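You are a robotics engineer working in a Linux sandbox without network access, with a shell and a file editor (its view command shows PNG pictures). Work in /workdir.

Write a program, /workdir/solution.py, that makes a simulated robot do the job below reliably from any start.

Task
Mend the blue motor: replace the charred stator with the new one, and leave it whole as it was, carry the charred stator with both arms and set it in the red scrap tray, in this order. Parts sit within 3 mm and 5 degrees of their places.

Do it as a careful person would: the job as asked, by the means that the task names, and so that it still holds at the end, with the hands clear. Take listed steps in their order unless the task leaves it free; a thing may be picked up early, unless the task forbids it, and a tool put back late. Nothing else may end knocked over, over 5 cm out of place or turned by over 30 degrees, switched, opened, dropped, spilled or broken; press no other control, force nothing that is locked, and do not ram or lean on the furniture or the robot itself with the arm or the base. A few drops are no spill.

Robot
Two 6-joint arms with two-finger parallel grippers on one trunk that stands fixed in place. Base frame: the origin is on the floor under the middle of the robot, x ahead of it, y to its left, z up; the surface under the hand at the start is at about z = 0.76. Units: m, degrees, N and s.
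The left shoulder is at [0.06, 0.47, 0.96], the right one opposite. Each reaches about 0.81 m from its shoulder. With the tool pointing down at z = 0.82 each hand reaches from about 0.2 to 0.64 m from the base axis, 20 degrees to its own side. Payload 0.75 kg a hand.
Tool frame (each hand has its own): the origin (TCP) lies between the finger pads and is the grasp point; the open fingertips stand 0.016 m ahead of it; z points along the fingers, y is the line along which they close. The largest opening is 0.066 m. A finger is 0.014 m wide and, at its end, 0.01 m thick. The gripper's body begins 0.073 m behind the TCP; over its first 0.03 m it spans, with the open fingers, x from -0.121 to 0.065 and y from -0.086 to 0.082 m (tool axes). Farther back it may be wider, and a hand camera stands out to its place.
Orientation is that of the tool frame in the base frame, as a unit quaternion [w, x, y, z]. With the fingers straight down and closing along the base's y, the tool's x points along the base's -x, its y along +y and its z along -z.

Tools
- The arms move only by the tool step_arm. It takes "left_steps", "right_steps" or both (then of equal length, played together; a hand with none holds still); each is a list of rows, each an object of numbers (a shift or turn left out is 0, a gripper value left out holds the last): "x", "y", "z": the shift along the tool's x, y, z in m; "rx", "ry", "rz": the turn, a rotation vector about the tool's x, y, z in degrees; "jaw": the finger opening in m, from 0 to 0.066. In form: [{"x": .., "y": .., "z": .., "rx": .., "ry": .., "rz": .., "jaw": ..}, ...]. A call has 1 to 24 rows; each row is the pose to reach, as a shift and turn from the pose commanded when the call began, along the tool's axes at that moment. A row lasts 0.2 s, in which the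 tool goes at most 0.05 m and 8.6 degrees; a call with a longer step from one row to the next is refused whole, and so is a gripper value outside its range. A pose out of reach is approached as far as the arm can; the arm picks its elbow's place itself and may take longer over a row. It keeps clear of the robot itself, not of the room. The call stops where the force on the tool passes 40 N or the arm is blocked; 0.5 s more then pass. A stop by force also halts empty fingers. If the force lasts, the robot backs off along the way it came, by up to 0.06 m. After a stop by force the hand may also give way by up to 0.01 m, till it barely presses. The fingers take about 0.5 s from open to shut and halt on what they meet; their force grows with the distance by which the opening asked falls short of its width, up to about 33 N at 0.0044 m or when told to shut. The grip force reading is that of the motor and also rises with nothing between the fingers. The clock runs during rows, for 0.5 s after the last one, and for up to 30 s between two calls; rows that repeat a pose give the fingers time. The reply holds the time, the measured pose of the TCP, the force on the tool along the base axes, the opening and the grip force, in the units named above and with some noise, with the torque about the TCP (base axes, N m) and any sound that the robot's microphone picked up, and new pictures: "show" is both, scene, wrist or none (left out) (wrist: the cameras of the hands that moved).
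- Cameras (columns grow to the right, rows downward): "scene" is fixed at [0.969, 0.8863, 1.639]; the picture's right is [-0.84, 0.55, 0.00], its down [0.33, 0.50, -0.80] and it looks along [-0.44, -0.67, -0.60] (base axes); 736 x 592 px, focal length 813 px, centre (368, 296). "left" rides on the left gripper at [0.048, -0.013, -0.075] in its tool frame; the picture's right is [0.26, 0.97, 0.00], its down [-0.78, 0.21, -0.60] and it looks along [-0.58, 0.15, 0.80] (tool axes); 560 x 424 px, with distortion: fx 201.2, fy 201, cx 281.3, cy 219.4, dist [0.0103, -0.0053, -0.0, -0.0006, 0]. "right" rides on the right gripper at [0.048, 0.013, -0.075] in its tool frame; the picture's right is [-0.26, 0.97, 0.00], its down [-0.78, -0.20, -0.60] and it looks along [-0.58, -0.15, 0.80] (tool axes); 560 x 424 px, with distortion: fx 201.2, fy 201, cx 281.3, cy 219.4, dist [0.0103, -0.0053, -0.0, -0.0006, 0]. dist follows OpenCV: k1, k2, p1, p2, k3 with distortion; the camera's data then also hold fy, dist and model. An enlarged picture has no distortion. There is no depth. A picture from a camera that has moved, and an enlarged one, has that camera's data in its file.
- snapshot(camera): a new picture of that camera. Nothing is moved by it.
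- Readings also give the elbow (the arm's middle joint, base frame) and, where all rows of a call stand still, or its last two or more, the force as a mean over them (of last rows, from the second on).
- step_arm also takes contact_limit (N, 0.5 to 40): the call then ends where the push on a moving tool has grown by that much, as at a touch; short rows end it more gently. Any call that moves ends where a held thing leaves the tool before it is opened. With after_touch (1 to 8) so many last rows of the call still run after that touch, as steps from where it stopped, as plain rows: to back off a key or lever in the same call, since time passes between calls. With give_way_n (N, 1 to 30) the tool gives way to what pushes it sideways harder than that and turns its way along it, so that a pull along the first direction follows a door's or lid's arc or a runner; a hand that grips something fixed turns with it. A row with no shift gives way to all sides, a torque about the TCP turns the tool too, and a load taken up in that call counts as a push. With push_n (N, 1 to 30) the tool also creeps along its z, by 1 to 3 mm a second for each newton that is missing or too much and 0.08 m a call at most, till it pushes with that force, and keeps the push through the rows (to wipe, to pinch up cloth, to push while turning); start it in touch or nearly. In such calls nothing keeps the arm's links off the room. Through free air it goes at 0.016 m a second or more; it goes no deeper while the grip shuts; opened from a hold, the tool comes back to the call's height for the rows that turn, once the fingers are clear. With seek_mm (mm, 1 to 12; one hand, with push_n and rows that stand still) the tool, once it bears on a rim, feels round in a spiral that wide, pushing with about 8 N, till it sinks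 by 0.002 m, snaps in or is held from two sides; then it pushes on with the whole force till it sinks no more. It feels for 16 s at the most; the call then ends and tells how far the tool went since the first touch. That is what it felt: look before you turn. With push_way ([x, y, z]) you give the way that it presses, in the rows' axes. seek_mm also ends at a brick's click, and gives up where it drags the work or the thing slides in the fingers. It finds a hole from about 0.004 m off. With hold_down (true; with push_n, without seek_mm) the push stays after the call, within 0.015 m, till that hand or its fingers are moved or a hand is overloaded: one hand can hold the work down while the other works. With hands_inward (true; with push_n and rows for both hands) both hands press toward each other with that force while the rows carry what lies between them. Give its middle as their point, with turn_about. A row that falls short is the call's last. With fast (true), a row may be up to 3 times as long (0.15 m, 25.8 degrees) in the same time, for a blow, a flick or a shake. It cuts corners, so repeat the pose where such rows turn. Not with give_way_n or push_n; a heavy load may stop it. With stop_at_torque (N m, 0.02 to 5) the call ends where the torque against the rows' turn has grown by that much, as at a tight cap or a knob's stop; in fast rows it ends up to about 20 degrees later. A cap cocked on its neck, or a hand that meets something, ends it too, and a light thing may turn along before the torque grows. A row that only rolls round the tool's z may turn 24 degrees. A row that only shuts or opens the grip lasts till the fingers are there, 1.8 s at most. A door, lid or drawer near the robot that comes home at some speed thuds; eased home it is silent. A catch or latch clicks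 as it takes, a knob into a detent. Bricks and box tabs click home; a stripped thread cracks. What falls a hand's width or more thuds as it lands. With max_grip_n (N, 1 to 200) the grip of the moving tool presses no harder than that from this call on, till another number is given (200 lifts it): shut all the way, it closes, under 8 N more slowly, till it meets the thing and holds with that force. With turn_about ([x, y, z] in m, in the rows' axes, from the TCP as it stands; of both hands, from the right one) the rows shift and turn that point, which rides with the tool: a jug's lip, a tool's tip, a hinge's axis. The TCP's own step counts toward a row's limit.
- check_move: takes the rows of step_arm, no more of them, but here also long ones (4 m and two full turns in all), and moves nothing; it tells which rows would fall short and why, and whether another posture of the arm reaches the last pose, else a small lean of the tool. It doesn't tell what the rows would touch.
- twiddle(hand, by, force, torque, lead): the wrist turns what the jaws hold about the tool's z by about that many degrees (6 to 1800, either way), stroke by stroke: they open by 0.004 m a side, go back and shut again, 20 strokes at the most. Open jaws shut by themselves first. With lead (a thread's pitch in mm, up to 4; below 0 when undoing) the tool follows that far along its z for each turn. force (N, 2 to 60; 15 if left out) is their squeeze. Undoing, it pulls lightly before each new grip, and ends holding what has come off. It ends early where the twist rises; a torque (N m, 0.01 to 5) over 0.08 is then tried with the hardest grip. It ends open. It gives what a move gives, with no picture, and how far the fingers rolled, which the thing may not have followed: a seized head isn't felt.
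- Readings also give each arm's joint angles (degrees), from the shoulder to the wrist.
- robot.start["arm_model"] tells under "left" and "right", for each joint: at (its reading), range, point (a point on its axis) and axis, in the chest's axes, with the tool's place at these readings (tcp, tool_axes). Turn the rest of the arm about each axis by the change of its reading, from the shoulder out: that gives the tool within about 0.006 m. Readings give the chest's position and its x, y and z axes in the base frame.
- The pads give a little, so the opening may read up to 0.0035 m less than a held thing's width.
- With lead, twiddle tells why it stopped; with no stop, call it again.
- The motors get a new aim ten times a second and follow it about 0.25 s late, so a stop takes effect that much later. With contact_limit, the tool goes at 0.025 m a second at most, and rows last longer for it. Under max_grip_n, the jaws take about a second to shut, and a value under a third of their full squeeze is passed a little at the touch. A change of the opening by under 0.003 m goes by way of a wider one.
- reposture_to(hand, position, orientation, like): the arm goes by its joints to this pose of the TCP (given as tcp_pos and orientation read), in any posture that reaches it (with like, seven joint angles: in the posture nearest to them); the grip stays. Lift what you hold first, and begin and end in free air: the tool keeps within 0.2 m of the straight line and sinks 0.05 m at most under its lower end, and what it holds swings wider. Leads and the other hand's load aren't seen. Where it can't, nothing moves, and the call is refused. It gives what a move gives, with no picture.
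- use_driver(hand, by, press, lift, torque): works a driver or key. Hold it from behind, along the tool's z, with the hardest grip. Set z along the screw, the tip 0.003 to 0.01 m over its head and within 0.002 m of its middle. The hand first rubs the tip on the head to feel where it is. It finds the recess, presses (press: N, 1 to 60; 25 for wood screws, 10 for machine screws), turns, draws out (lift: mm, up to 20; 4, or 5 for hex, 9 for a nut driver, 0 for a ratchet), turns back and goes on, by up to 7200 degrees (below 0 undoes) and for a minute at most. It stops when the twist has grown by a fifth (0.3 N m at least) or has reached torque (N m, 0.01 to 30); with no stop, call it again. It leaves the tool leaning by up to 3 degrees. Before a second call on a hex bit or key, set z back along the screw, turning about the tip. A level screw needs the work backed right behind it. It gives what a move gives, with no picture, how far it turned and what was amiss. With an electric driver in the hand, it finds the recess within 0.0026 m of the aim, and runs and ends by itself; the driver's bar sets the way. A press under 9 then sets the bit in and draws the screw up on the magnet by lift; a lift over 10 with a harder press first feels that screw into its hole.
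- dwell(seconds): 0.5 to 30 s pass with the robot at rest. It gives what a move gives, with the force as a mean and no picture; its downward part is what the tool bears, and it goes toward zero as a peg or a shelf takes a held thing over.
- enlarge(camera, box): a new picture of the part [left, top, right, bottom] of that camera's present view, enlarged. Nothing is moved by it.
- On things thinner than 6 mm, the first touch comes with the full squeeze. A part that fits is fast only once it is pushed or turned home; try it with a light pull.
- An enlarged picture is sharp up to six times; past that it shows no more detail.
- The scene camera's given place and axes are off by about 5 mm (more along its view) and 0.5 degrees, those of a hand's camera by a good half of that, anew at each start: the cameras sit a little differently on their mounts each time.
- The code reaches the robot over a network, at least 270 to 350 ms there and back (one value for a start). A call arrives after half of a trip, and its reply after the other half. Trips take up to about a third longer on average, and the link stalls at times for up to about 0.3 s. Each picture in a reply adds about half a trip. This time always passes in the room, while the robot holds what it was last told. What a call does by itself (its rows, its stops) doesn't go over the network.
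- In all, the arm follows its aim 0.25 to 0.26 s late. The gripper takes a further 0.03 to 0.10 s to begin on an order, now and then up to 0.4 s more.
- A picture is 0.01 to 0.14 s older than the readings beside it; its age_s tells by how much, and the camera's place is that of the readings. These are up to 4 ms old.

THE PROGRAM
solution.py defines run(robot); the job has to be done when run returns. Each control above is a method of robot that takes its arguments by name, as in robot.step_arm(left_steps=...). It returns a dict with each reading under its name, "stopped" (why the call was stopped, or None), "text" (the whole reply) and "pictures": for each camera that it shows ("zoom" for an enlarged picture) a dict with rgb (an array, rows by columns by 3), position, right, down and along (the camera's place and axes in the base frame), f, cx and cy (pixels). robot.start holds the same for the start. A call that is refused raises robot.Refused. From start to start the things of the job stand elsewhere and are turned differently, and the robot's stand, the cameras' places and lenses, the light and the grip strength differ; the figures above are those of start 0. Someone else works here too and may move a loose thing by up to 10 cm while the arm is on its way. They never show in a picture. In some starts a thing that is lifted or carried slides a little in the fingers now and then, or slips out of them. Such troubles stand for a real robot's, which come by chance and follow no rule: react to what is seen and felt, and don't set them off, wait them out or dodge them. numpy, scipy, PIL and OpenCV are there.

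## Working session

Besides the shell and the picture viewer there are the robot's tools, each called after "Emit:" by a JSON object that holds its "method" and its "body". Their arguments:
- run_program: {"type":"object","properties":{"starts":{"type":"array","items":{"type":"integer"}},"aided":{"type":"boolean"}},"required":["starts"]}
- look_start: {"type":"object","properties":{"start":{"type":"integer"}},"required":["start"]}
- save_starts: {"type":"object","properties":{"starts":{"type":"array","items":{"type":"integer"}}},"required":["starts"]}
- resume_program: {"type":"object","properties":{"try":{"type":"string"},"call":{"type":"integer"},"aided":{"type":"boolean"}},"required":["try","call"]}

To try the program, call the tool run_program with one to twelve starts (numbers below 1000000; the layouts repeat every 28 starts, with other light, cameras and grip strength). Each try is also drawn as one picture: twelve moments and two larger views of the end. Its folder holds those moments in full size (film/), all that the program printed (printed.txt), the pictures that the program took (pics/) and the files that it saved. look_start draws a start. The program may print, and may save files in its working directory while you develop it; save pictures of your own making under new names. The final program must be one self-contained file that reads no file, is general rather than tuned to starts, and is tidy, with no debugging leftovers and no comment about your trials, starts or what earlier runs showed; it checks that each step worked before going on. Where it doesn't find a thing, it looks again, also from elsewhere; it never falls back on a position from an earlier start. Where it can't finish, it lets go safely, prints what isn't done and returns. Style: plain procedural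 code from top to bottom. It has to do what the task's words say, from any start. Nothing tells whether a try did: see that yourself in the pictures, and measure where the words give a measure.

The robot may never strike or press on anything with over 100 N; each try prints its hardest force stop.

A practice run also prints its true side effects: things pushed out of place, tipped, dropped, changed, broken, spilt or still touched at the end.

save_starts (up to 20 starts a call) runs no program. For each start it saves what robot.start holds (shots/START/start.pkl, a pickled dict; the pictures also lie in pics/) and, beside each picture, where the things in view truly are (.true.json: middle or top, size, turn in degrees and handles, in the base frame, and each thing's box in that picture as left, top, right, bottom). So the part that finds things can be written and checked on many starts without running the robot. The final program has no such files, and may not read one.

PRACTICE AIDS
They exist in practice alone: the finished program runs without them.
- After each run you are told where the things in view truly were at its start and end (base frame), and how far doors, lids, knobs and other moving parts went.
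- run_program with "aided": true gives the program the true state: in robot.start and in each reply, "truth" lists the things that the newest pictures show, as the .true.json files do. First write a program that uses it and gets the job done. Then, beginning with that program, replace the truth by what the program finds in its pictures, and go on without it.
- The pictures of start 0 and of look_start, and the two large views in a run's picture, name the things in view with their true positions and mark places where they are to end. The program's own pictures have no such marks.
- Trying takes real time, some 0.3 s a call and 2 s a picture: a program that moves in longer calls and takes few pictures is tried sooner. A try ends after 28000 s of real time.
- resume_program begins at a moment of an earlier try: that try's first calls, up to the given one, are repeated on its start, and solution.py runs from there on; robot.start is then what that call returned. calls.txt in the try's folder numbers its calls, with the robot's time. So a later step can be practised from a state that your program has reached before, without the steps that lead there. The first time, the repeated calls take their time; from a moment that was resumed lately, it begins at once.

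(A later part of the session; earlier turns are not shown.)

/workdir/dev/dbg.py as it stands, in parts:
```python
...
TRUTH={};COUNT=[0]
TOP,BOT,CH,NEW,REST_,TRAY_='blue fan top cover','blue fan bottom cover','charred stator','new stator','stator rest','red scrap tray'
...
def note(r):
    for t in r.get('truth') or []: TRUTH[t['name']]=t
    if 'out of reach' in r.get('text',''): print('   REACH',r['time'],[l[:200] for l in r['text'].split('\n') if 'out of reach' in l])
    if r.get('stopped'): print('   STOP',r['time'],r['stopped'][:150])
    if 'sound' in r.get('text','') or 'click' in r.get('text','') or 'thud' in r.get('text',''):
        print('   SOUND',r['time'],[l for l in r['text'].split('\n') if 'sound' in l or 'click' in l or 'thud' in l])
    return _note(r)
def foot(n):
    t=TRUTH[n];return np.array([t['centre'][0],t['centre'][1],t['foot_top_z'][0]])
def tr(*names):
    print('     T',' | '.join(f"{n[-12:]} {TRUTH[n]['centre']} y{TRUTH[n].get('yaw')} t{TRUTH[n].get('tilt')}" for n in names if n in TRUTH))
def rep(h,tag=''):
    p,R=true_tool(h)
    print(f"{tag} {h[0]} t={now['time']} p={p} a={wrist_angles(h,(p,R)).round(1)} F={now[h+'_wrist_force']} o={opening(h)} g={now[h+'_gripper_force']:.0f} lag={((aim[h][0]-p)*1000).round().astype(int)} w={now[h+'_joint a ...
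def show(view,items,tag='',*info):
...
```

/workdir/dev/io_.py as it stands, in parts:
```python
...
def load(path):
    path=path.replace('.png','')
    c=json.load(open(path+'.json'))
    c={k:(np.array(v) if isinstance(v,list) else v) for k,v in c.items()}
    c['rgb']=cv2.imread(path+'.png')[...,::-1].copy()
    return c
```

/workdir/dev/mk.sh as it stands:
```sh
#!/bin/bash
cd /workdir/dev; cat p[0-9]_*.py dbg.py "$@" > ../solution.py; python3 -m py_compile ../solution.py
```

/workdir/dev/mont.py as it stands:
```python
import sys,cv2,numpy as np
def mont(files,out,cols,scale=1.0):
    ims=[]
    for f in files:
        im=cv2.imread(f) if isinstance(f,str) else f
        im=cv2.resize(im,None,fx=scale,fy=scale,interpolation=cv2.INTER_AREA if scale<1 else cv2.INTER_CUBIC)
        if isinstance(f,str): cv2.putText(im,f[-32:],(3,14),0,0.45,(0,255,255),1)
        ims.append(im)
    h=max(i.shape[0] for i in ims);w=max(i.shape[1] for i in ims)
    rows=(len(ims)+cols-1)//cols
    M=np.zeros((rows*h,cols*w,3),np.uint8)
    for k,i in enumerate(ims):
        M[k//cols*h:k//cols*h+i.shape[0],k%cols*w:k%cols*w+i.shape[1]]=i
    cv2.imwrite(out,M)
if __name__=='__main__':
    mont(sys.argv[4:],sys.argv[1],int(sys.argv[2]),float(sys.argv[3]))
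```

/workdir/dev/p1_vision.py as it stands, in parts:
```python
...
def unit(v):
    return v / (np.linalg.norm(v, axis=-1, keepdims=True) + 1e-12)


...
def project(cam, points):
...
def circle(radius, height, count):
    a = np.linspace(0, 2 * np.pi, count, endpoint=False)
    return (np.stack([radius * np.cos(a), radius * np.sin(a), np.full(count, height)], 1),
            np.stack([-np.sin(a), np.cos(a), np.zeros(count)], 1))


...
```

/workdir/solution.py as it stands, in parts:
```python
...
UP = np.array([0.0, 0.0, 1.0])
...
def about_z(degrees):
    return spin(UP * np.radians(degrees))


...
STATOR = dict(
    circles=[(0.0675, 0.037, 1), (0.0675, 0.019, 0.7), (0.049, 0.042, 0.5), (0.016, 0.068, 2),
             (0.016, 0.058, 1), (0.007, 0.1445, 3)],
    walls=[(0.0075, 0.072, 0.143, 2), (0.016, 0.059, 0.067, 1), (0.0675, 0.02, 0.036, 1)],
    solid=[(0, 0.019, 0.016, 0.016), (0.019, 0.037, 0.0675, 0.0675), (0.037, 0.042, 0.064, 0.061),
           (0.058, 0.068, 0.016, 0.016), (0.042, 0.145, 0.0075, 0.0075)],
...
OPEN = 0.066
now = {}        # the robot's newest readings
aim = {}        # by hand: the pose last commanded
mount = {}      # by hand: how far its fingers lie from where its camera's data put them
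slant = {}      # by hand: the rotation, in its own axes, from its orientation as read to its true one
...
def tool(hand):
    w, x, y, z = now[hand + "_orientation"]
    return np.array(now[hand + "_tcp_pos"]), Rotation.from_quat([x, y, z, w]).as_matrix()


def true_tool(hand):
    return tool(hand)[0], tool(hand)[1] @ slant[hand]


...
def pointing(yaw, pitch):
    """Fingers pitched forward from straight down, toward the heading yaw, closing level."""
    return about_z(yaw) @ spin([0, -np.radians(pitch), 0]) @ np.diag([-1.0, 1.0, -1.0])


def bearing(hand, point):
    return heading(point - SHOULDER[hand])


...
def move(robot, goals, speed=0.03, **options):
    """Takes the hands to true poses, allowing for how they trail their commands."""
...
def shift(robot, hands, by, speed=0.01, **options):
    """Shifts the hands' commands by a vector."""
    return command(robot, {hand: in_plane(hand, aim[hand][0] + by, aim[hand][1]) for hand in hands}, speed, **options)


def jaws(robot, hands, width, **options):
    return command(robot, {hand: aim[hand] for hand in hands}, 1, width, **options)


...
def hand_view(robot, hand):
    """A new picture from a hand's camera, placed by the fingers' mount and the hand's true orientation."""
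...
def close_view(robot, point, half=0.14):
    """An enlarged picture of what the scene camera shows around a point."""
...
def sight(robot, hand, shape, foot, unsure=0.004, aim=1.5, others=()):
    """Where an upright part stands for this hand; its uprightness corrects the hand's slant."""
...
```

```bash
cd /workdir; head -16 runs/016_start7/printed.txt | cut -c1-170;  python3 dev/mont.py dev/m1.png 3 0.9 runs/016_start7/v00{5,6,7,8,9}.jpg runs/016_start7/v010.jpg
```

```text
mount left 0.993421052631579 [ 0.0004 -0.      0.0004]
mount right 1.0 [-0.0007  0.0014 -0.0001]
[-50.   0.   0.]
pre l t=7.0 p=[0.4898 0.0627 0.9439] a=[-49.8   0.1   0.5] F=[-6.0, 4.3, -0.6] o=0.066 g=0 lag=[ 1 -1 -2] w=[0.7, 12.8, -1.2]
   V 1 t=7.0 left 0.70 0.82 [0.5269 0.0296 0.7782] lean [0.9 1.2]
pre r t=9.0 p=[ 0.4867 -0.0116  0.8885] a=[-74.9   0.1  -0.1] F=[-4.7, -5.2, 2.6] o=0.0656 g=0 lag=[ 1  3 -1] w=[0.1, -32.2, -0.2]
   V 2 t=9.0 right 0.85 0.62 [0.5176 0.0408 0.7821] lean [-0.8  0.1]
   V 3 t=11.4 left 0.73 0.80 [0.5267 0.0334 0.7791] lean [0.2 0.3]
   V 4 t=13.7 right 0.74 0.61 [0.5176 0.0401 0.7817] lean [-0.   0.4]
at l t=16.0 p=[0.5263 0.0345 0.9091] a=[-50.1  -1.2  -0.8] F=[-6.2, 5.9, 0.5] o=0.066 g=0 lag=[ 3  0 -3] w=[-0.3, 12.3, 2.6]
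   V 5 t=16.0 left 0.67 0.46 [0.5302 0.0323 0.7797] lean [-0.2  0.1]
at l t=17.8 p=[0.5286 0.032  0.9073] a=[-49.8  -1.2  -1.2] F=[-6.8, 5.0, 1.0] o=0.066 g=0 lag=[ 4  1 -2] w=[0.0, 12.5, 2.5]
[0.5296 0.0325 0.9076]
at r t=20.5 p=[0.5151 0.041  0.873 ] a=[-74.8  -0.1   0.3] F=[-6.6, -6.6, 2.8] o=0.0656 g=0 lag=[ 3  1 -1] w=[0.3, -25.2, -0.9]
   V 6 t=20.5 right 0.61 0.65 [0.5181 0.0409 0.7815] lean [ 0.2 -0.4]
at r t=22.4 p=[0.5185 0.0409 0.8739] a=[-74.8  -0.3  -0.1] F=[-5.5, -6.3, 3.4] o=0.0656 g=0 lag=[ 3  0 -1] w=[-0.3, -24.8, -0.4]
```

View /workdir/dev/m1.png

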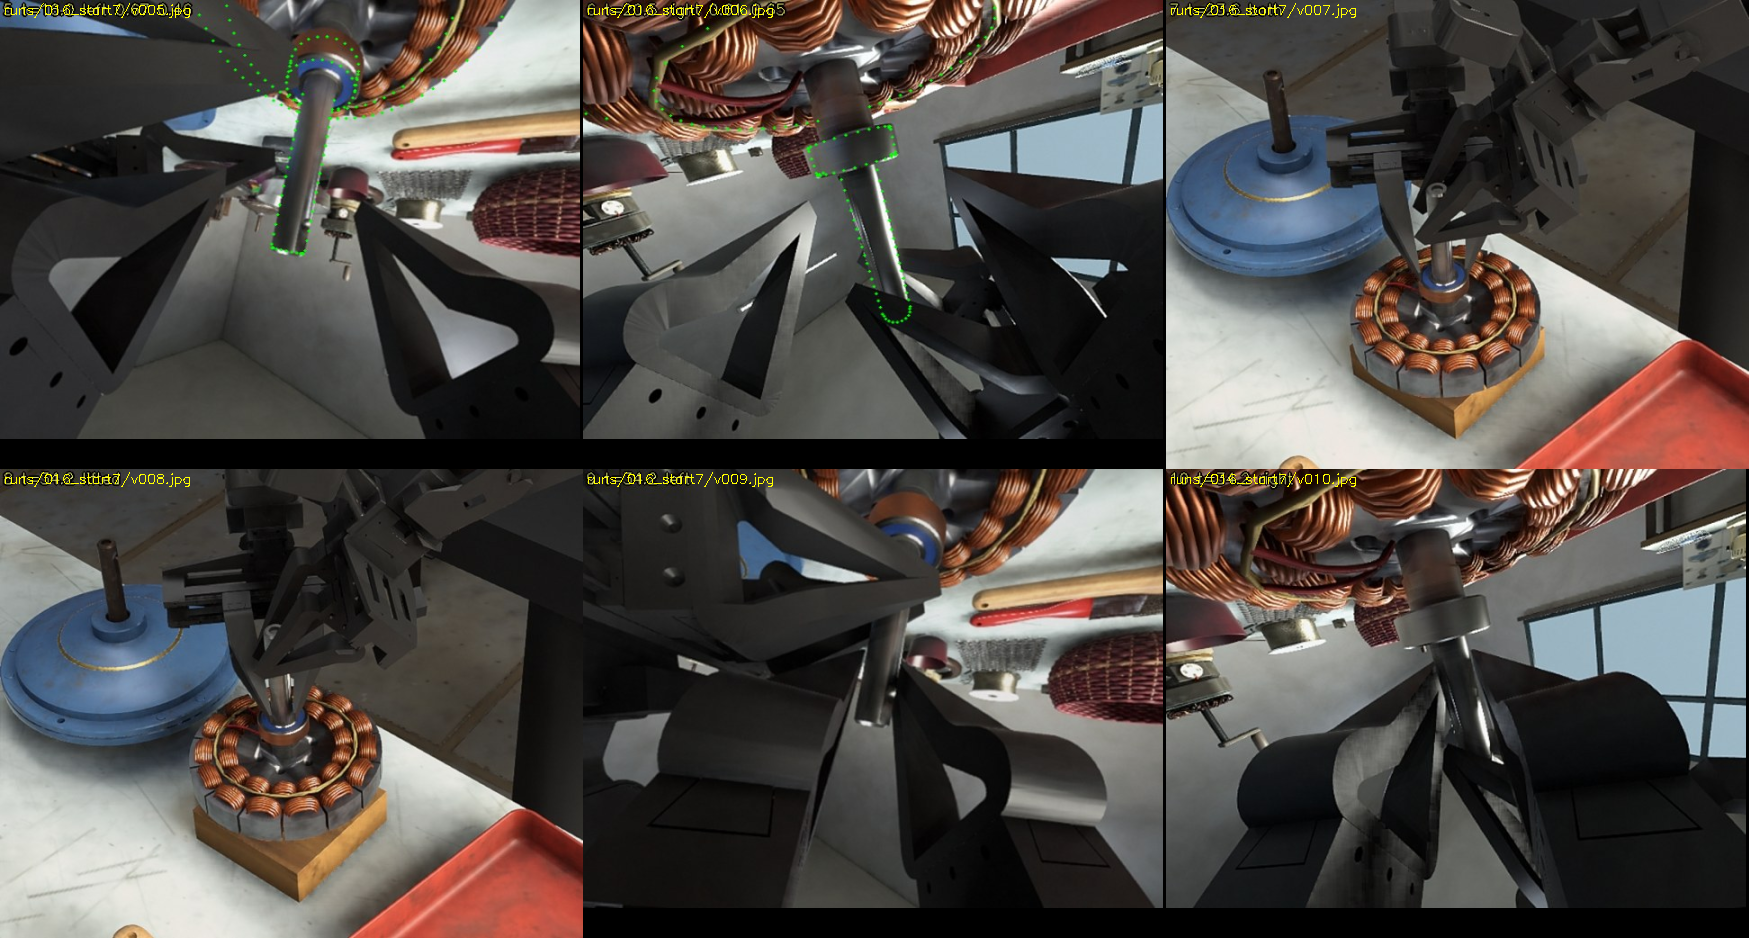

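```bash
cd /workdir/dev; cat >> dbg.py <<'EOF'
import pickle,base64,copy
SAVED={};RESUME=None
class Proxy:
    def __init__(s,robot,n=0): s.robot=robot;s.n=n;s.start=robot.start;s.Refused=robot.Refused
    def __getattr__(s,name):
        def f(**kw):
            SAVED[s.n]=pickle.dumps(dict(aim=aim,mount=mount,slant=slant,world=globals().get('world',{}),TRUTH=TRUTH,COUNT=COUNT[0],scene={k:v for k,v in now.get('scene',{}).items() if k in('position','right','down','along','f','cx','cy')}))
            s.n+=1;CALLS[0]=s.n
            with open('states.pkl','ab') as o: pickle.dump((s.n-1,SAVED[s.n-1]),o)
            return getattr(s.robot,name)(**kw)
        return f
CALLS=[0]
def mark(tag): print(f'== {tag} call {CALLS[0]} t={now["time"]}')
def resume(robot):
    n,blob=RESUME;st=pickle.loads(base64.b64decode(blob));note(robot.start)
    aim.update(st['aim']);mount.update(st['mount']);slant.update(st['slant']);TRUTH.update(st['TRUTH']);COUNT[0]=st['COUNT']
    if 'world' in globals(): world.update(st['world'])
    now['scene']=dict(st['scene'],rgb=np.zeros((592,736,3),np.uint8));CALLS[0]=n
    return Proxy(robot,n)
_begin=begin
def begin(robot):
    _begin(robot);return Proxy(robot)
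EOF
cat > res.py <<'EOF'
import sys,pickle,base64
run,n=sys.argv[1],int(sys.argv[2]);f=open(f'/workdir/runs/{run}/states.pkl','rb');S={}
while True:
    try: k,b=pickle.load(f);S[k]=b
    except EOFError: break
open('/workdir/solution.py','a').write(f'\nRESUME=({n},{base64.b64encode(S[n])!r})\n')
EOF
cat > e4.py <<'EOF'
BOTH=['left','right']
cfg={'left':(50,0.128),'right':(75,0.092)}
def at(h,f,back):
    pitch,z=cfg[h];R=pointing(bearing(h,f),pitch)
    return f+UP*z-R[:,2]*back,R
def both(tag):
    for h in BOTH: rep(h,tag)
def run(robot):
    robot=begin(robot)
    f0=foot(NEW);F={}
    move(robot,{h:(np.array([0.42,0.2*(1 if h=='left' else -1),1.03]),true_tool(h)[1]) for h in BOTH})
    # tray
    h='left';t=foot(TRAY_);yaw=TRUTH[TRAY_]['yaw']+90;ax=about_z(yaw)
    g=t-ax[:,0]*0.092+UP*0.032;R=pointing(yaw-90,0)
    move(robot,{h:(g+UP*0.1,R)});show(hand_view(robot,h),[],'tray')
    move(robot,{h:(g,R)},0.02,jaw=0.04);move(robot,{h:(g,R)});jaws(robot,[h],0);rep(h,'tray');show(close_view(robot,t,0.17),[],'tray')
    shift(robot,[h],np.array([0,0.03,0]),0.005);rep(h,'tray');tr(TRAY_)
    shift(robot,[h],np.array([0,0.03,0]),0.005);rep(h,'tray');show(close_view(robot,t,0.17),[],'tray');tr(TRAY_)
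    jaws(robot,[h],0.04);shift(robot,[h],UP*0.2,0.03,jaw=OPEN)
    mark('drag rest')
    move(robot,{h:(at(h,f0,0.09)[0]+UP*0.04,at(h,f0,0)[1])})
    cfg[h]=(45,0.09)
    move(robot,{h:at(h,f0,0.06)});F[h]=sight(robot,h,STATOR,f0,0.01,3)
    move(robot,{h:at(h,F[h],0.02)},0.015);F[h]=sight(robot,h,STATOR,F[h])
    move(robot,{h:at(h,F[h],0.0)},0.01);jaws(robot,[h],0)
    for k in range(2):
        shift(robot,[h],np.array([0.026,-0.02,0]),0.004);rep(h,'drag');tr(NEW,REST_)
    jaws(robot,[h],OPEN);show(close_view(robot,f0+UP*0.05,0.17),[],'dragged');tr(NEW,REST_)
    f0=foot(NEW);cfg[h]=(50,0.128)
    mark('carry')
    move(robot,{h:(at(h,f0,0.07)[0]+UP*0.04,at(h,f0,0)[1]) for h in BOTH})
    move(robot,{h:at(h,f0,0.04) for h in BOTH})
    for h in BOTH: F[h]=sight(robot,h,STATOR,f0,0.01,3)
    for h in BOTH:
        move(robot,{h:at(h,F[h],0.0)},0.01);F[h]=sight(robot,h,STATOR,F[h])
        move(robot,{h:at(h,F[h],0.0)},0.01);jaws(robot,[h],0.03)
    jaws(robot,BOTH,0);both('shut');mark('shut')
    shift(robot,BOTH,UP*0.065,0.004);both('up');tr(NEW,REST_)
    shift(robot,BOTH,np.array([-0.135,0.075,0]),0.007);both('over');show(close_view(robot,f0,0.15),[],'rest');tr(NEW,REST_)
    for k in range(7):
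        shift(robot,BOTH,-UP*0.013,0.004);both('dn');tr(NEW)
    jaws(robot,BOTH,OPEN);note(robot.dwell(seconds=1));show(close_view(robot,foot(NEW)+UP*0.05,0.15),[],'stands');tr(NEW)
    move(robot,{h:(tool(h)[0]-true_tool(h)[1][:,2]*0.07,true_tool(h)[1]) for h in BOTH},0.015)
    show(hand_view(robot,'right'),[],'side');tr(NEW)
EOF
./mk.sh e4.py
```

```text
(no output)
```

Emit:
{"method": "run_program", "body": {"starts": [7], "aided": true}}

```text
start 7: the program ran to its end; ended at 83 s after 51 calls; force stops 2, the hardest at 40 N; side effects: mf burnt is still touched; picture: runs/017_start7/film.png
truly, at the start (base frame, m): blue fan bottom cover middle [0.49, -0.181, 0.778], turned -71.0 degrees; new stator middle [0.526, 0.032, 0.853], turned -88.0 degrees; blue fan top cover middle [0.49, -0.181, 0.818], turned -71.0 degrees; charred stator middle [0.49, -0.181, 0.837], turned -71.0 degrees; scrap top [0.52, 0.256, 0.764], turned -95.0 degrees; stator rest middle [0.526, 0.032, 0.775], turned -88.0 degrees; red scrap tray middle [0.52, 0.256, 0.777], turned -95.0 degrees; wire brush middle [0.685, 0.17, 0.78], turned 87.0 degrees
truly, at the end (base frame, m): blue fan bottom cover middle [0.483, -0.186, 0.778], turned -71.0 degrees; new stator middle [0.578, -0.01, 0.853], turned -82.0 degrees; blue fan top cover middle [0.483, -0.186, 0.818], turned -71.0 degrees; charred stator middle [0.483, -0.186, 0.837], turned -71.0 degrees; scrap top [0.519, 0.3, 0.764], turned -99.0 degrees; stator rest middle [0.578, -0.01, 0.775], turned -86.0 degrees; tare key middle [0.704, -0.142, 0.781], slid to -0.0 (shut 0.0, open 0.002); wire brush middle [0.685, 0.17, 0.78], turned 87.0 degrees; paint brush middle [0.75, 0.13, 0.768], turned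 98.0 degrees; fan canopy middle [0.835, -0.067, 0.785], turned 90.0 degrees; wire scale middle [0.794, -0.175, 0.777], turned 70.0 degrees; red scrap tray middle [0.519, 0.3, 0.777], turned -99.0 degrees; steel scale pan middle [0.86, -0.204, 0.816], turned 90.0 degrees; notebook middle [0.79, -0.341, 0.768], turned 50.0 degrees; grey fan top cover middle [0.758, -0.378, 0.833], turned 130.0 degrees; grey fan bottom cover middle [0.758, -0.378, 0.794], turned 130.0 degrees
truly, parts that move: tare key slides from 0 (shut) to 2 (open) mm: -0 at the start, -0 to -0 on the way, -0 at the end; turn counter turns from 0 (shut) to 360 (open) degrees: 0 at the start, 0 to 0 on the way, 0 at the end
 l t=66.1 p=[ 0.5674 -0.0043  0.9139] a=[-45.8  -1.1  -2.4] F=[-2.9, 4.0, 6.0] o=0.0147 g=20 lag=[ -4   1 -13] w=[0.4, 32.8, 3.5]
dn r t=66.1 p=[0.5625 0.0007 0.8796] a=[-70.8   0.1   1.2] F=[-7.7, -6.8, 7.2] o=0.0142 g=20 lag=[ -4   1 -13] w=[0.9, -17.8, -0.2]
     T new stator [0.567, -0.009, 0.862] y-84.0 t3
dn l t=67.8 p=[ 0.5729 -0.0036  0.9127] a=[-47.6  -1.3  -3.2] F=[2.0, -1.1, 10.3] o=0.0148 g=20 lag=[-10   0 -24] w=[0.2, 30.2, 4.5]
dn r t=67.8 p=[0.567  0.0013 0.8786] a=[-72.3   0.1   1.3] F=[-7.3, -7.5, 12.3] o=0.0149 g=20 lag=[ -8   0 -25] w=[0.5, -19.4, 0.4]
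     T new stator [0.57, -0.009, 0.861] y-84.0 t5
dn l t=69.5 p=[ 0.5784 -0.0036  0.911 ] a=[-48.8  -1.4  -3.4] F=[-0.6, 3.5, 13.3] o=0.0153 g=20 lag=[-15   0 -36] w=[0.2, 28.5, 4.7]
dn r t=69.5 p=[0.5711 0.0015 0.8761] a=[-73.8  -0.1   1.6] F=[-4.9, -5.5, 15.1] o=0.0154 g=20 lag=[-12   0 -35] w=[0.4, -21.3, 0.7]
     T new stator [0.573, -0.009, 0.861] y-83.0 t8
dn l t=71.2 p=[ 0.5809 -0.0049  0.9037] a=[-49.7  -1.3  -3.6] F=[5.3, -1.8, 15.9] o=0.0158 g=20 lag=[-18   2 -41] w=[0.2, 26.6, 5.0]
dn r t=71.2 p=[0.5726 0.0012 0.8657] a=[-73.9   0.    1.7] F=[-2.5, -4.7, 16.1] o=0.0156 g=20 lag=[-14   0 -38] w=[0.4, -22.5, 0.8]
     T new stator [0.576, -0.009, 0.86] y-83.0 t9
dn l t=72.8 p=[ 0.581  -0.0055  0.8929] a=[-49.6  -1.5  -3.8] F=[0.3, 2.8, 18.3] o=0.0144 g=20 lag=[-18   2 -44] w=[0.2, 25.1, 5.0]
dn r t=72.8 p=[0.5761 0.0013 0.8592] a=[-74.8  -0.1   1.6] F=[-7.0, -7.5, 19.1] o=0.0148 g=20 lag=[-17   0 -44] w=[0.4, -23.8, 0.8]
     T new stator [0.579, -0.01, 0.854] y-81.0 t4
dn l t=74.5 p=[ 0.5835 -0.0056  0.8909] a=[-50.3  -1.4  -3.6] F=[-7.1, 10.3, 23.2] o=0.0144 g=20 lag=[-21   2 -55] w=[0.1, 24.0, 4.9]
dn r t=74.5 p=[0.5782 0.0023 0.8586] a=[-75.7  -0.    1.7] F=[-19.0, -18.1, 26.2] o=0.0148 g=20 lag=[-19  -1 -57] w=[0.3, -25.0, 1.0]
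     T new stator [0.58, -0.01, 0.854] y-82.0 t4
   STOP 76.1 stopped in row 4 (right hand): the force on the tool passed its limit at 40 N (the readings are from after the stop) (hand on the other arm); the comm
dn l t=76.1 p=[ 0.5855 -0.0058  0.8905] a=[-50.8  -1.3  -3.7] F=[-2.5, 3.0, 0.7] o=0.0143 g=20 lag=[0 0 0] w=[0.3, 23.4, 4.9]
dn r t=76.1 p=[0.5802 0.003  0.8593] a=[-76.7  -0.1   1.8] F=[-1.9, -0.6, 0.6] o=0.0148 g=20 lag=[0 0 0] w=[0.2, -25.9, 1.2]
     T new stator [0.583, -0.009, 0.854] y-82.0 t4
   V 12 t=79.8 stands 
     T new stator [0.578, -0.01, 0.853] y-82.0 t0
   V 13 t=82.4 side 
     T new stator [0.578, -0.01, 0.853] y-82.0 t0
```

```bash
cd /workdir; head -44 runs/017_start7/printed.txt | grep -v "^   V" | cut -c1-260;  python3 dev/mont.py dev/m1.png 3 0.8 runs/017_start7/v00{1,2,6}.jpg runs/017_start7/v01{1,2,3}.jpg
```

```text
mount left 0.993421052631579 [ 0.0004 -0.      0.0004]
mount right 1.0 [-0.0007  0.0014 -0.0001]
tray l t=10.8 p=[0.4277 0.2641 0.7898] a=[ 0.3 -0.3 64.6] F=[0.7, 0.0, 3.0] o=0.0026 g=20 lag=[-1  3 -3] w=[-0.5, 48.0, -64.1]
tray l t=13.6 p=[0.4264 0.2845 0.79  ] a=[ 0.1 -0.  69.3] F=[6.0, -6.1, 4.1] o=0.0026 g=20 lag=[ 0 13 -3] w=[-0.1, 46.5, -69.3]
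     T d scrap tray [0.519, 0.271, 0.777] y-99.0 t0
tray l t=15.9 p=[0.4267 0.3135 0.7897] a=[ 0.   0.  73.2] F=[5.8, -5.9, 5.8] o=0.0026 g=20 lag=[ 0 14 -2] w=[0.0, 44.9, -73.3]
     T d scrap tray [0.519, 0.3, 0.777] y-99.0 t0
== drag rest call 12 t=20.1
drag l t=34.8 p=[0.5541 0.0108 0.8699] a=[-44.8  -0.8  -0.9] F=[-12.4, 10.3, 2.6] o=0.0144 g=20 lag=[ 4  2 -2] w=[0.4, 22.0, 1.4]
     T new stator [0.549, 0.012, 0.854] y-87.0 t3 | stator rest [0.546, 0.015, 0.775] y-88.0 t0
drag l t=37.4 p=[ 0.5803 -0.0104  0.8699] a=[-44.8  -0.6  -0.8] F=[-14.0, 11.9, 2.7] o=0.0144 g=20 lag=[ 4  3 -2] w=[0.8, 29.5, 1.0]
     T new stator [0.575, -0.009, 0.854] y-87.0 t3 | stator rest [0.572, -0.006, 0.775] y-87.0 t0
     T new stator [0.572, -0.006, 0.853] y-87.0 t0 | stator rest [0.572, -0.006, 0.775] y-87.0 t0
== carry call 23 t=39.6
shut l t=58.1 p=[ 0.5731 -0.0077  0.9051] a=[-49.7  -1.3   0. ] F=[-1.6, 1.2, 1.8] o=0.0147 g=20 lag=[1 1 0] w=[0.0, 25.8, 1.3]
shut r t=58.1 p=[ 0.5699 -0.0021  0.8716] a=[-74.9  -0.1   0.4] F=[-1.5, -2.8, -0.8] o=0.0142 g=20 lag=[-4  7  4] w=[0.1, -24.3, -0.2]
== shut call 36 t=58.1
up l t=62.4 p=[ 0.5678 -0.0047  0.9192] a=[-44.8  -1.3  -1.5] F=[1.7, -2.2, -15.6] o=0.0146 g=20 lag=[ 6 -2 51] w=[0.4, 35.8, 2.7]
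up r t=62.4 p=[0.5634 0.0009 0.885 ] a=[-70.8  -0.2   0.3] F=[13.3, 12.7, -17.4] o=0.0142 g=20 lag=[ 3  4 55] w=[-0.1, -16.8, 0.0]
     T new stator [0.569, -0.009, 0.867] y-83.0 t2 | stator rest [0.569, -0.009, 0.775] y-87.0 t0
   STOP 63.8 stopped in row 3 (left hand): the force on the tool passed its limit at 40 N (the readings are from after the stop) (hand on the other arm); the comma
over l t=63.8 p=[ 0.563  -0.0032  0.9143] a=[-44.7  -1.3  -1.7] F=[-11.2, 10.5, -1.8] o=0.0147 g=19 lag=[0 0 0] w=[0.2, 34.2, 2.9]
over r t=63.8 p=[0.5588 0.0016 0.88  ] a=[-69.8   0.    0.6] F=[-2.8, -2.6, -0.4] o=0.0142 g=20 lag=[0 0 0] w=[0.9, -16.5, -0.7]
     T new stator [0.564, -0.008, 0.862] y-83.0 t2 | stator rest [0.569, -0.009, 0.775] y-87.0 t0
dn l t=66.1 p=[ 0.5674 -0.0043  0.9139] a=[-45.8  -1.1  -2.4] F=[-2.9, 4.0, 6.0] o=0.0147 g=20 lag=[ -4   1 -13] w=[0.4, 32.8, 3.5]
dn r t=66.1 p=[0.5625 0.0007 0.8796] a=[-70.8   0.1   1.2] F=[-7.7, -6.8, 7.2] o=0.0142 g=20 lag=[ -4   1 -13] w=[0.9, -17.8, -0.2]
     T new stator [0.567, -0.009, 0.862] y-84.0 t3
dn l t=67.8 p=[ 0.5729 -0.0036  0.9127] a=[-47.6  -1.3  -3.2] F=[2.0, -1.1, 10.3] o=0.0148 g=20 lag=[-10   0 -24] w=[0.2, 30.2, 4.5]
dn r t=67.8 p=[0.567  0.0013 0.8786] a=[-72.3   0.1   1.3] F=[-7.3, -7.5, 12.3] o=0.0149 g=20 lag=[ -8   0 -25] w=[0.5, -19.4, 0.4]
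     T new stator [0.57, -0.009, 0.861] y-84.0 t5
dn l t=69.5 p=[ 0.5784 -0.0036  0.911 ] a=[-48.8  -1.4  -3.4] F=[-0.6, 3.5, 13.3] o=0.0153 g=20 lag=[-15   0 -36] w=[0.2, 28.5, 4.7]
dn r t=69.5 p=[0.5711 0.0015 0.8761] a=[-73.8  -0.1   1.6] F=[-4.9, -5.5, 15.1] o=0.0154 g=20 lag=[-12   0 -35] w=[0.4, -21.3, 0.7]
     T new stator [0.573, -0.009, 0.861] y-83.0 t8
```

View /workdir/dev/m1.png

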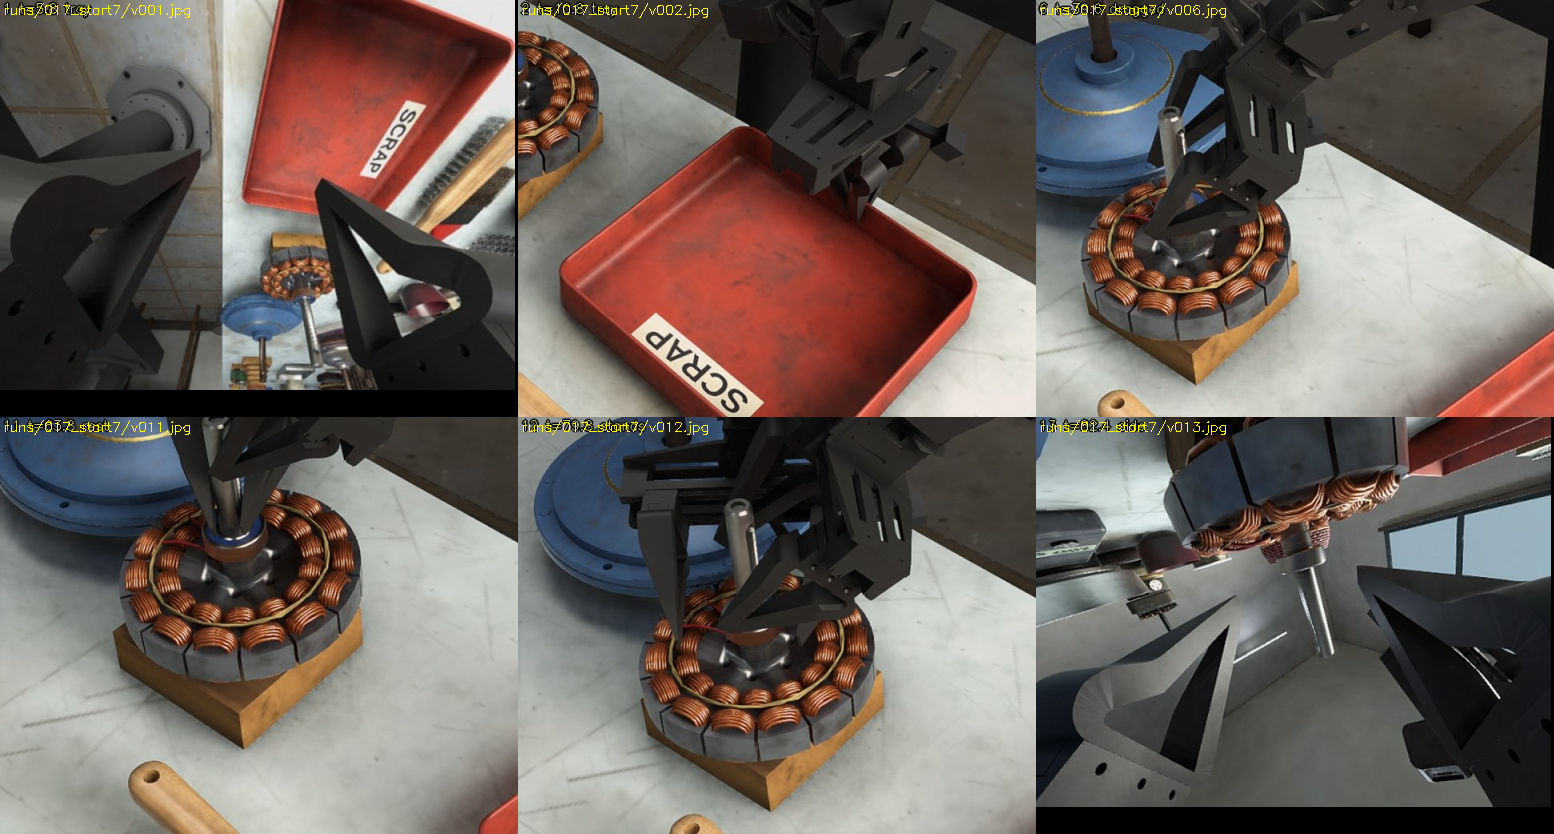

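```bash
cd /workdir/dev; cat > e5.py <<'EOF'
def run(robot):
    robot=begin(robot);h='left'
    move(robot,{'right':(np.array([0.4,-0.5,1.1]),true_tool('right')[1])})
    p=np.array([0.55,0.2,0.93]);w=unit(now['scene']['position']-p)
    z=unit(np.cross(UP,w));z=z*np.sign(z[0]);print(w,z,bearing(h,p))
    move(robot,{h:(p+UP*0.05,pointing(bearing(h,p),20))})
    for name,o in (('side',0.015),('side',0.066),('top',0.015),('top',0.066)):
        if name=='side': y=w;x=np.cross(y,z)
        else: x=-w;y=np.cross(z,x)
        R=np.stack([x,y,z],1)
        if o<0.02: move(robot,{h:(p,R)})
        jaws(robot,[h],o);rep(h,name)
        T=true_tool(h);v=close_view(robot,T[0]-0.09*T[1][:,2],0.16)
        im=v['rgb'][...,::-1].astype(np.float32)/255;im=(im**0.55*255).astype('uint8').copy()
        a=0 if name=='side' else 1
        for i in range(-12,13,2):
            for k in range(-20,3,2):
                q=np.zeros(3);q[a]=i/100;q[2]=k/100
                cv2.circle(im,tuple(int(t) for t in project(v,T[0]+T[1]@q)),3 if i==0 or k%10==0 else 1,(0,255,0) if i>=0 else (0,0,255),-1)
        cv2.imwrite(f'g_{name}{o}.jpg',im)
EOF
./mk.sh e5.py
```

```text
(no output)
```

Emit:
{"method": "run_program", "body": {"starts": [0], "aided": true}}

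```text
start 0: the program ran to its end; ended at 20 s after 12 calls; force stops 0; side effects: none; picture: runs/018_start0/film.png
truly, at the start (base frame, m): blue fan bottom cover middle [0.511, -0.281, 0.778], turned -90.0 degrees; new stator middle [0.509, 0.032, 0.853], turned -55.0 degrees; blue fan top cover middle [0.511, -0.281, 0.818], turned -90.0 degrees; charred stator middle [0.511, -0.281, 0.837], turned -90.0 degrees; scrap top [0.544, 0.28, 0.764], turned -85.0 degrees; stator rest middle [0.509, 0.032, 0.775], turned -55.0 degrees; red scrap tray middle [0.544, 0.28, 0.777], turned -85.0 degrees; grey fan top cover middle [0.758, -0.378, 0.833], turned 130.0 degrees; wire brush middle [0.685, 0.17, 0.78], turned 87.0 degrees; grey fan stator middle [0.758, -0.378, 0.853], turned 130.0 degrees; grey fan bottom cover middle [0.758, -0.378, 0.794], turned 130.0 degrees; tare key middle [0.704, -0.142, 0.781], slid to -0.0 (shut 0.0, open 0.002)
truly, at the end (base frame, m): blue fan bottom cover middle [0.511, -0.281, 0.778], turned -90.0 degrees; new stator middle [0.509, 0.032, 0.853], turned -55.0 degrees; blue fan top cover middle [0.511, -0.281, 0.818], turned -90.0 degrees; charred stator middle [0.511, -0.281, 0.837], turned -90.0 degrees; scrap top [0.544, 0.28, 0.764], turned -85.0 degrees; red scrap tray middle [0.544, 0.28, 0.777], turned -85.0 degrees; wire brush middle [0.685, 0.17, 0.78], turned 87.0 degrees; stator rest middle [0.509, 0.032, 0.775], turned -55.0 degrees; paint brush middle [0.75, 0.13, 0.768], turned 98.0 degrees; insulating tape middle [0.78, 0.37, 0.769], turned 90.0 degrees; woven basket middle [0.898, 0.225, 0.809], turned 90.0 degrees; tare key middle [0.704, -0.142, 0.781], slid to -0.0 (shut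 0.0, open 0.002); sample former set middle [0.54, -0.735, 0.823], turned -90.0 degrees; fan canopy middle [0.835, -0.067, 0.785], turned 90.0 degrees; steel mesh middle [0.92, 0.05, 0.762], turned 90.0 degrees
truly, parts that move: tare key slides from 0 (shut) to 2 (open) mm: -0 at the start, -0 to -0 on the way, -0 at the end
mount left 0.9736842105263158 [ 0.0019  0.0019 -0.0007]
mount right 1.0 [ 0.0012 -0.0006 -0.0008]
[0.3908 0.6402 0.6614] [ 0.8535 -0.5211 -0.    ] -28.855661219716513
side l t=10.5 p=[0.5516 0.1973 0.9355] a=[-90.7  -0.1  41.3] F=[-0.2, 0.0, 3.2] o=0.015 g=0 lag=[ 0  1 -4] w=[0.3, -58.8, -41.5]
side l t=12.6 p=[0.5515 0.1973 0.9352] a=[-90.7  -0.1  41.3] F=[0.2, 0.4, 2.6] o=0.066 g=0 lag=[ 0  1 -4] w=[0.3, -58.9, -41.5]
top l t=17.9 p=[0.5506 0.1985 0.9301] a=[-90.3  -0.1 -48.5] F=[0.9, -0.9, 0.2] o=0.0146 g=0 lag=[ 0  3 -4] w=[0.1, -59.2, 48.4]
top l t=19.9 p=[0.5503 0.1985 0.9297] a=[-90.3  -0.2 -48.6] F=[-0.4, -0.2, 1.9] o=0.0662 g=0 lag=[ 0  3 -4] w=[0.1, -59.2, 48.6]
```

```bash
cd /workdir; python3 dev/mont.py dev/m1.png 2 1.0 runs/018_start0/g_side0.015.jpg runs/018_start0/g_top0.015.jpg runs/018_start0/g_side0.066.jpg runs/018_start0/g_top0.066.jpg
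```

```text
(no output)
```

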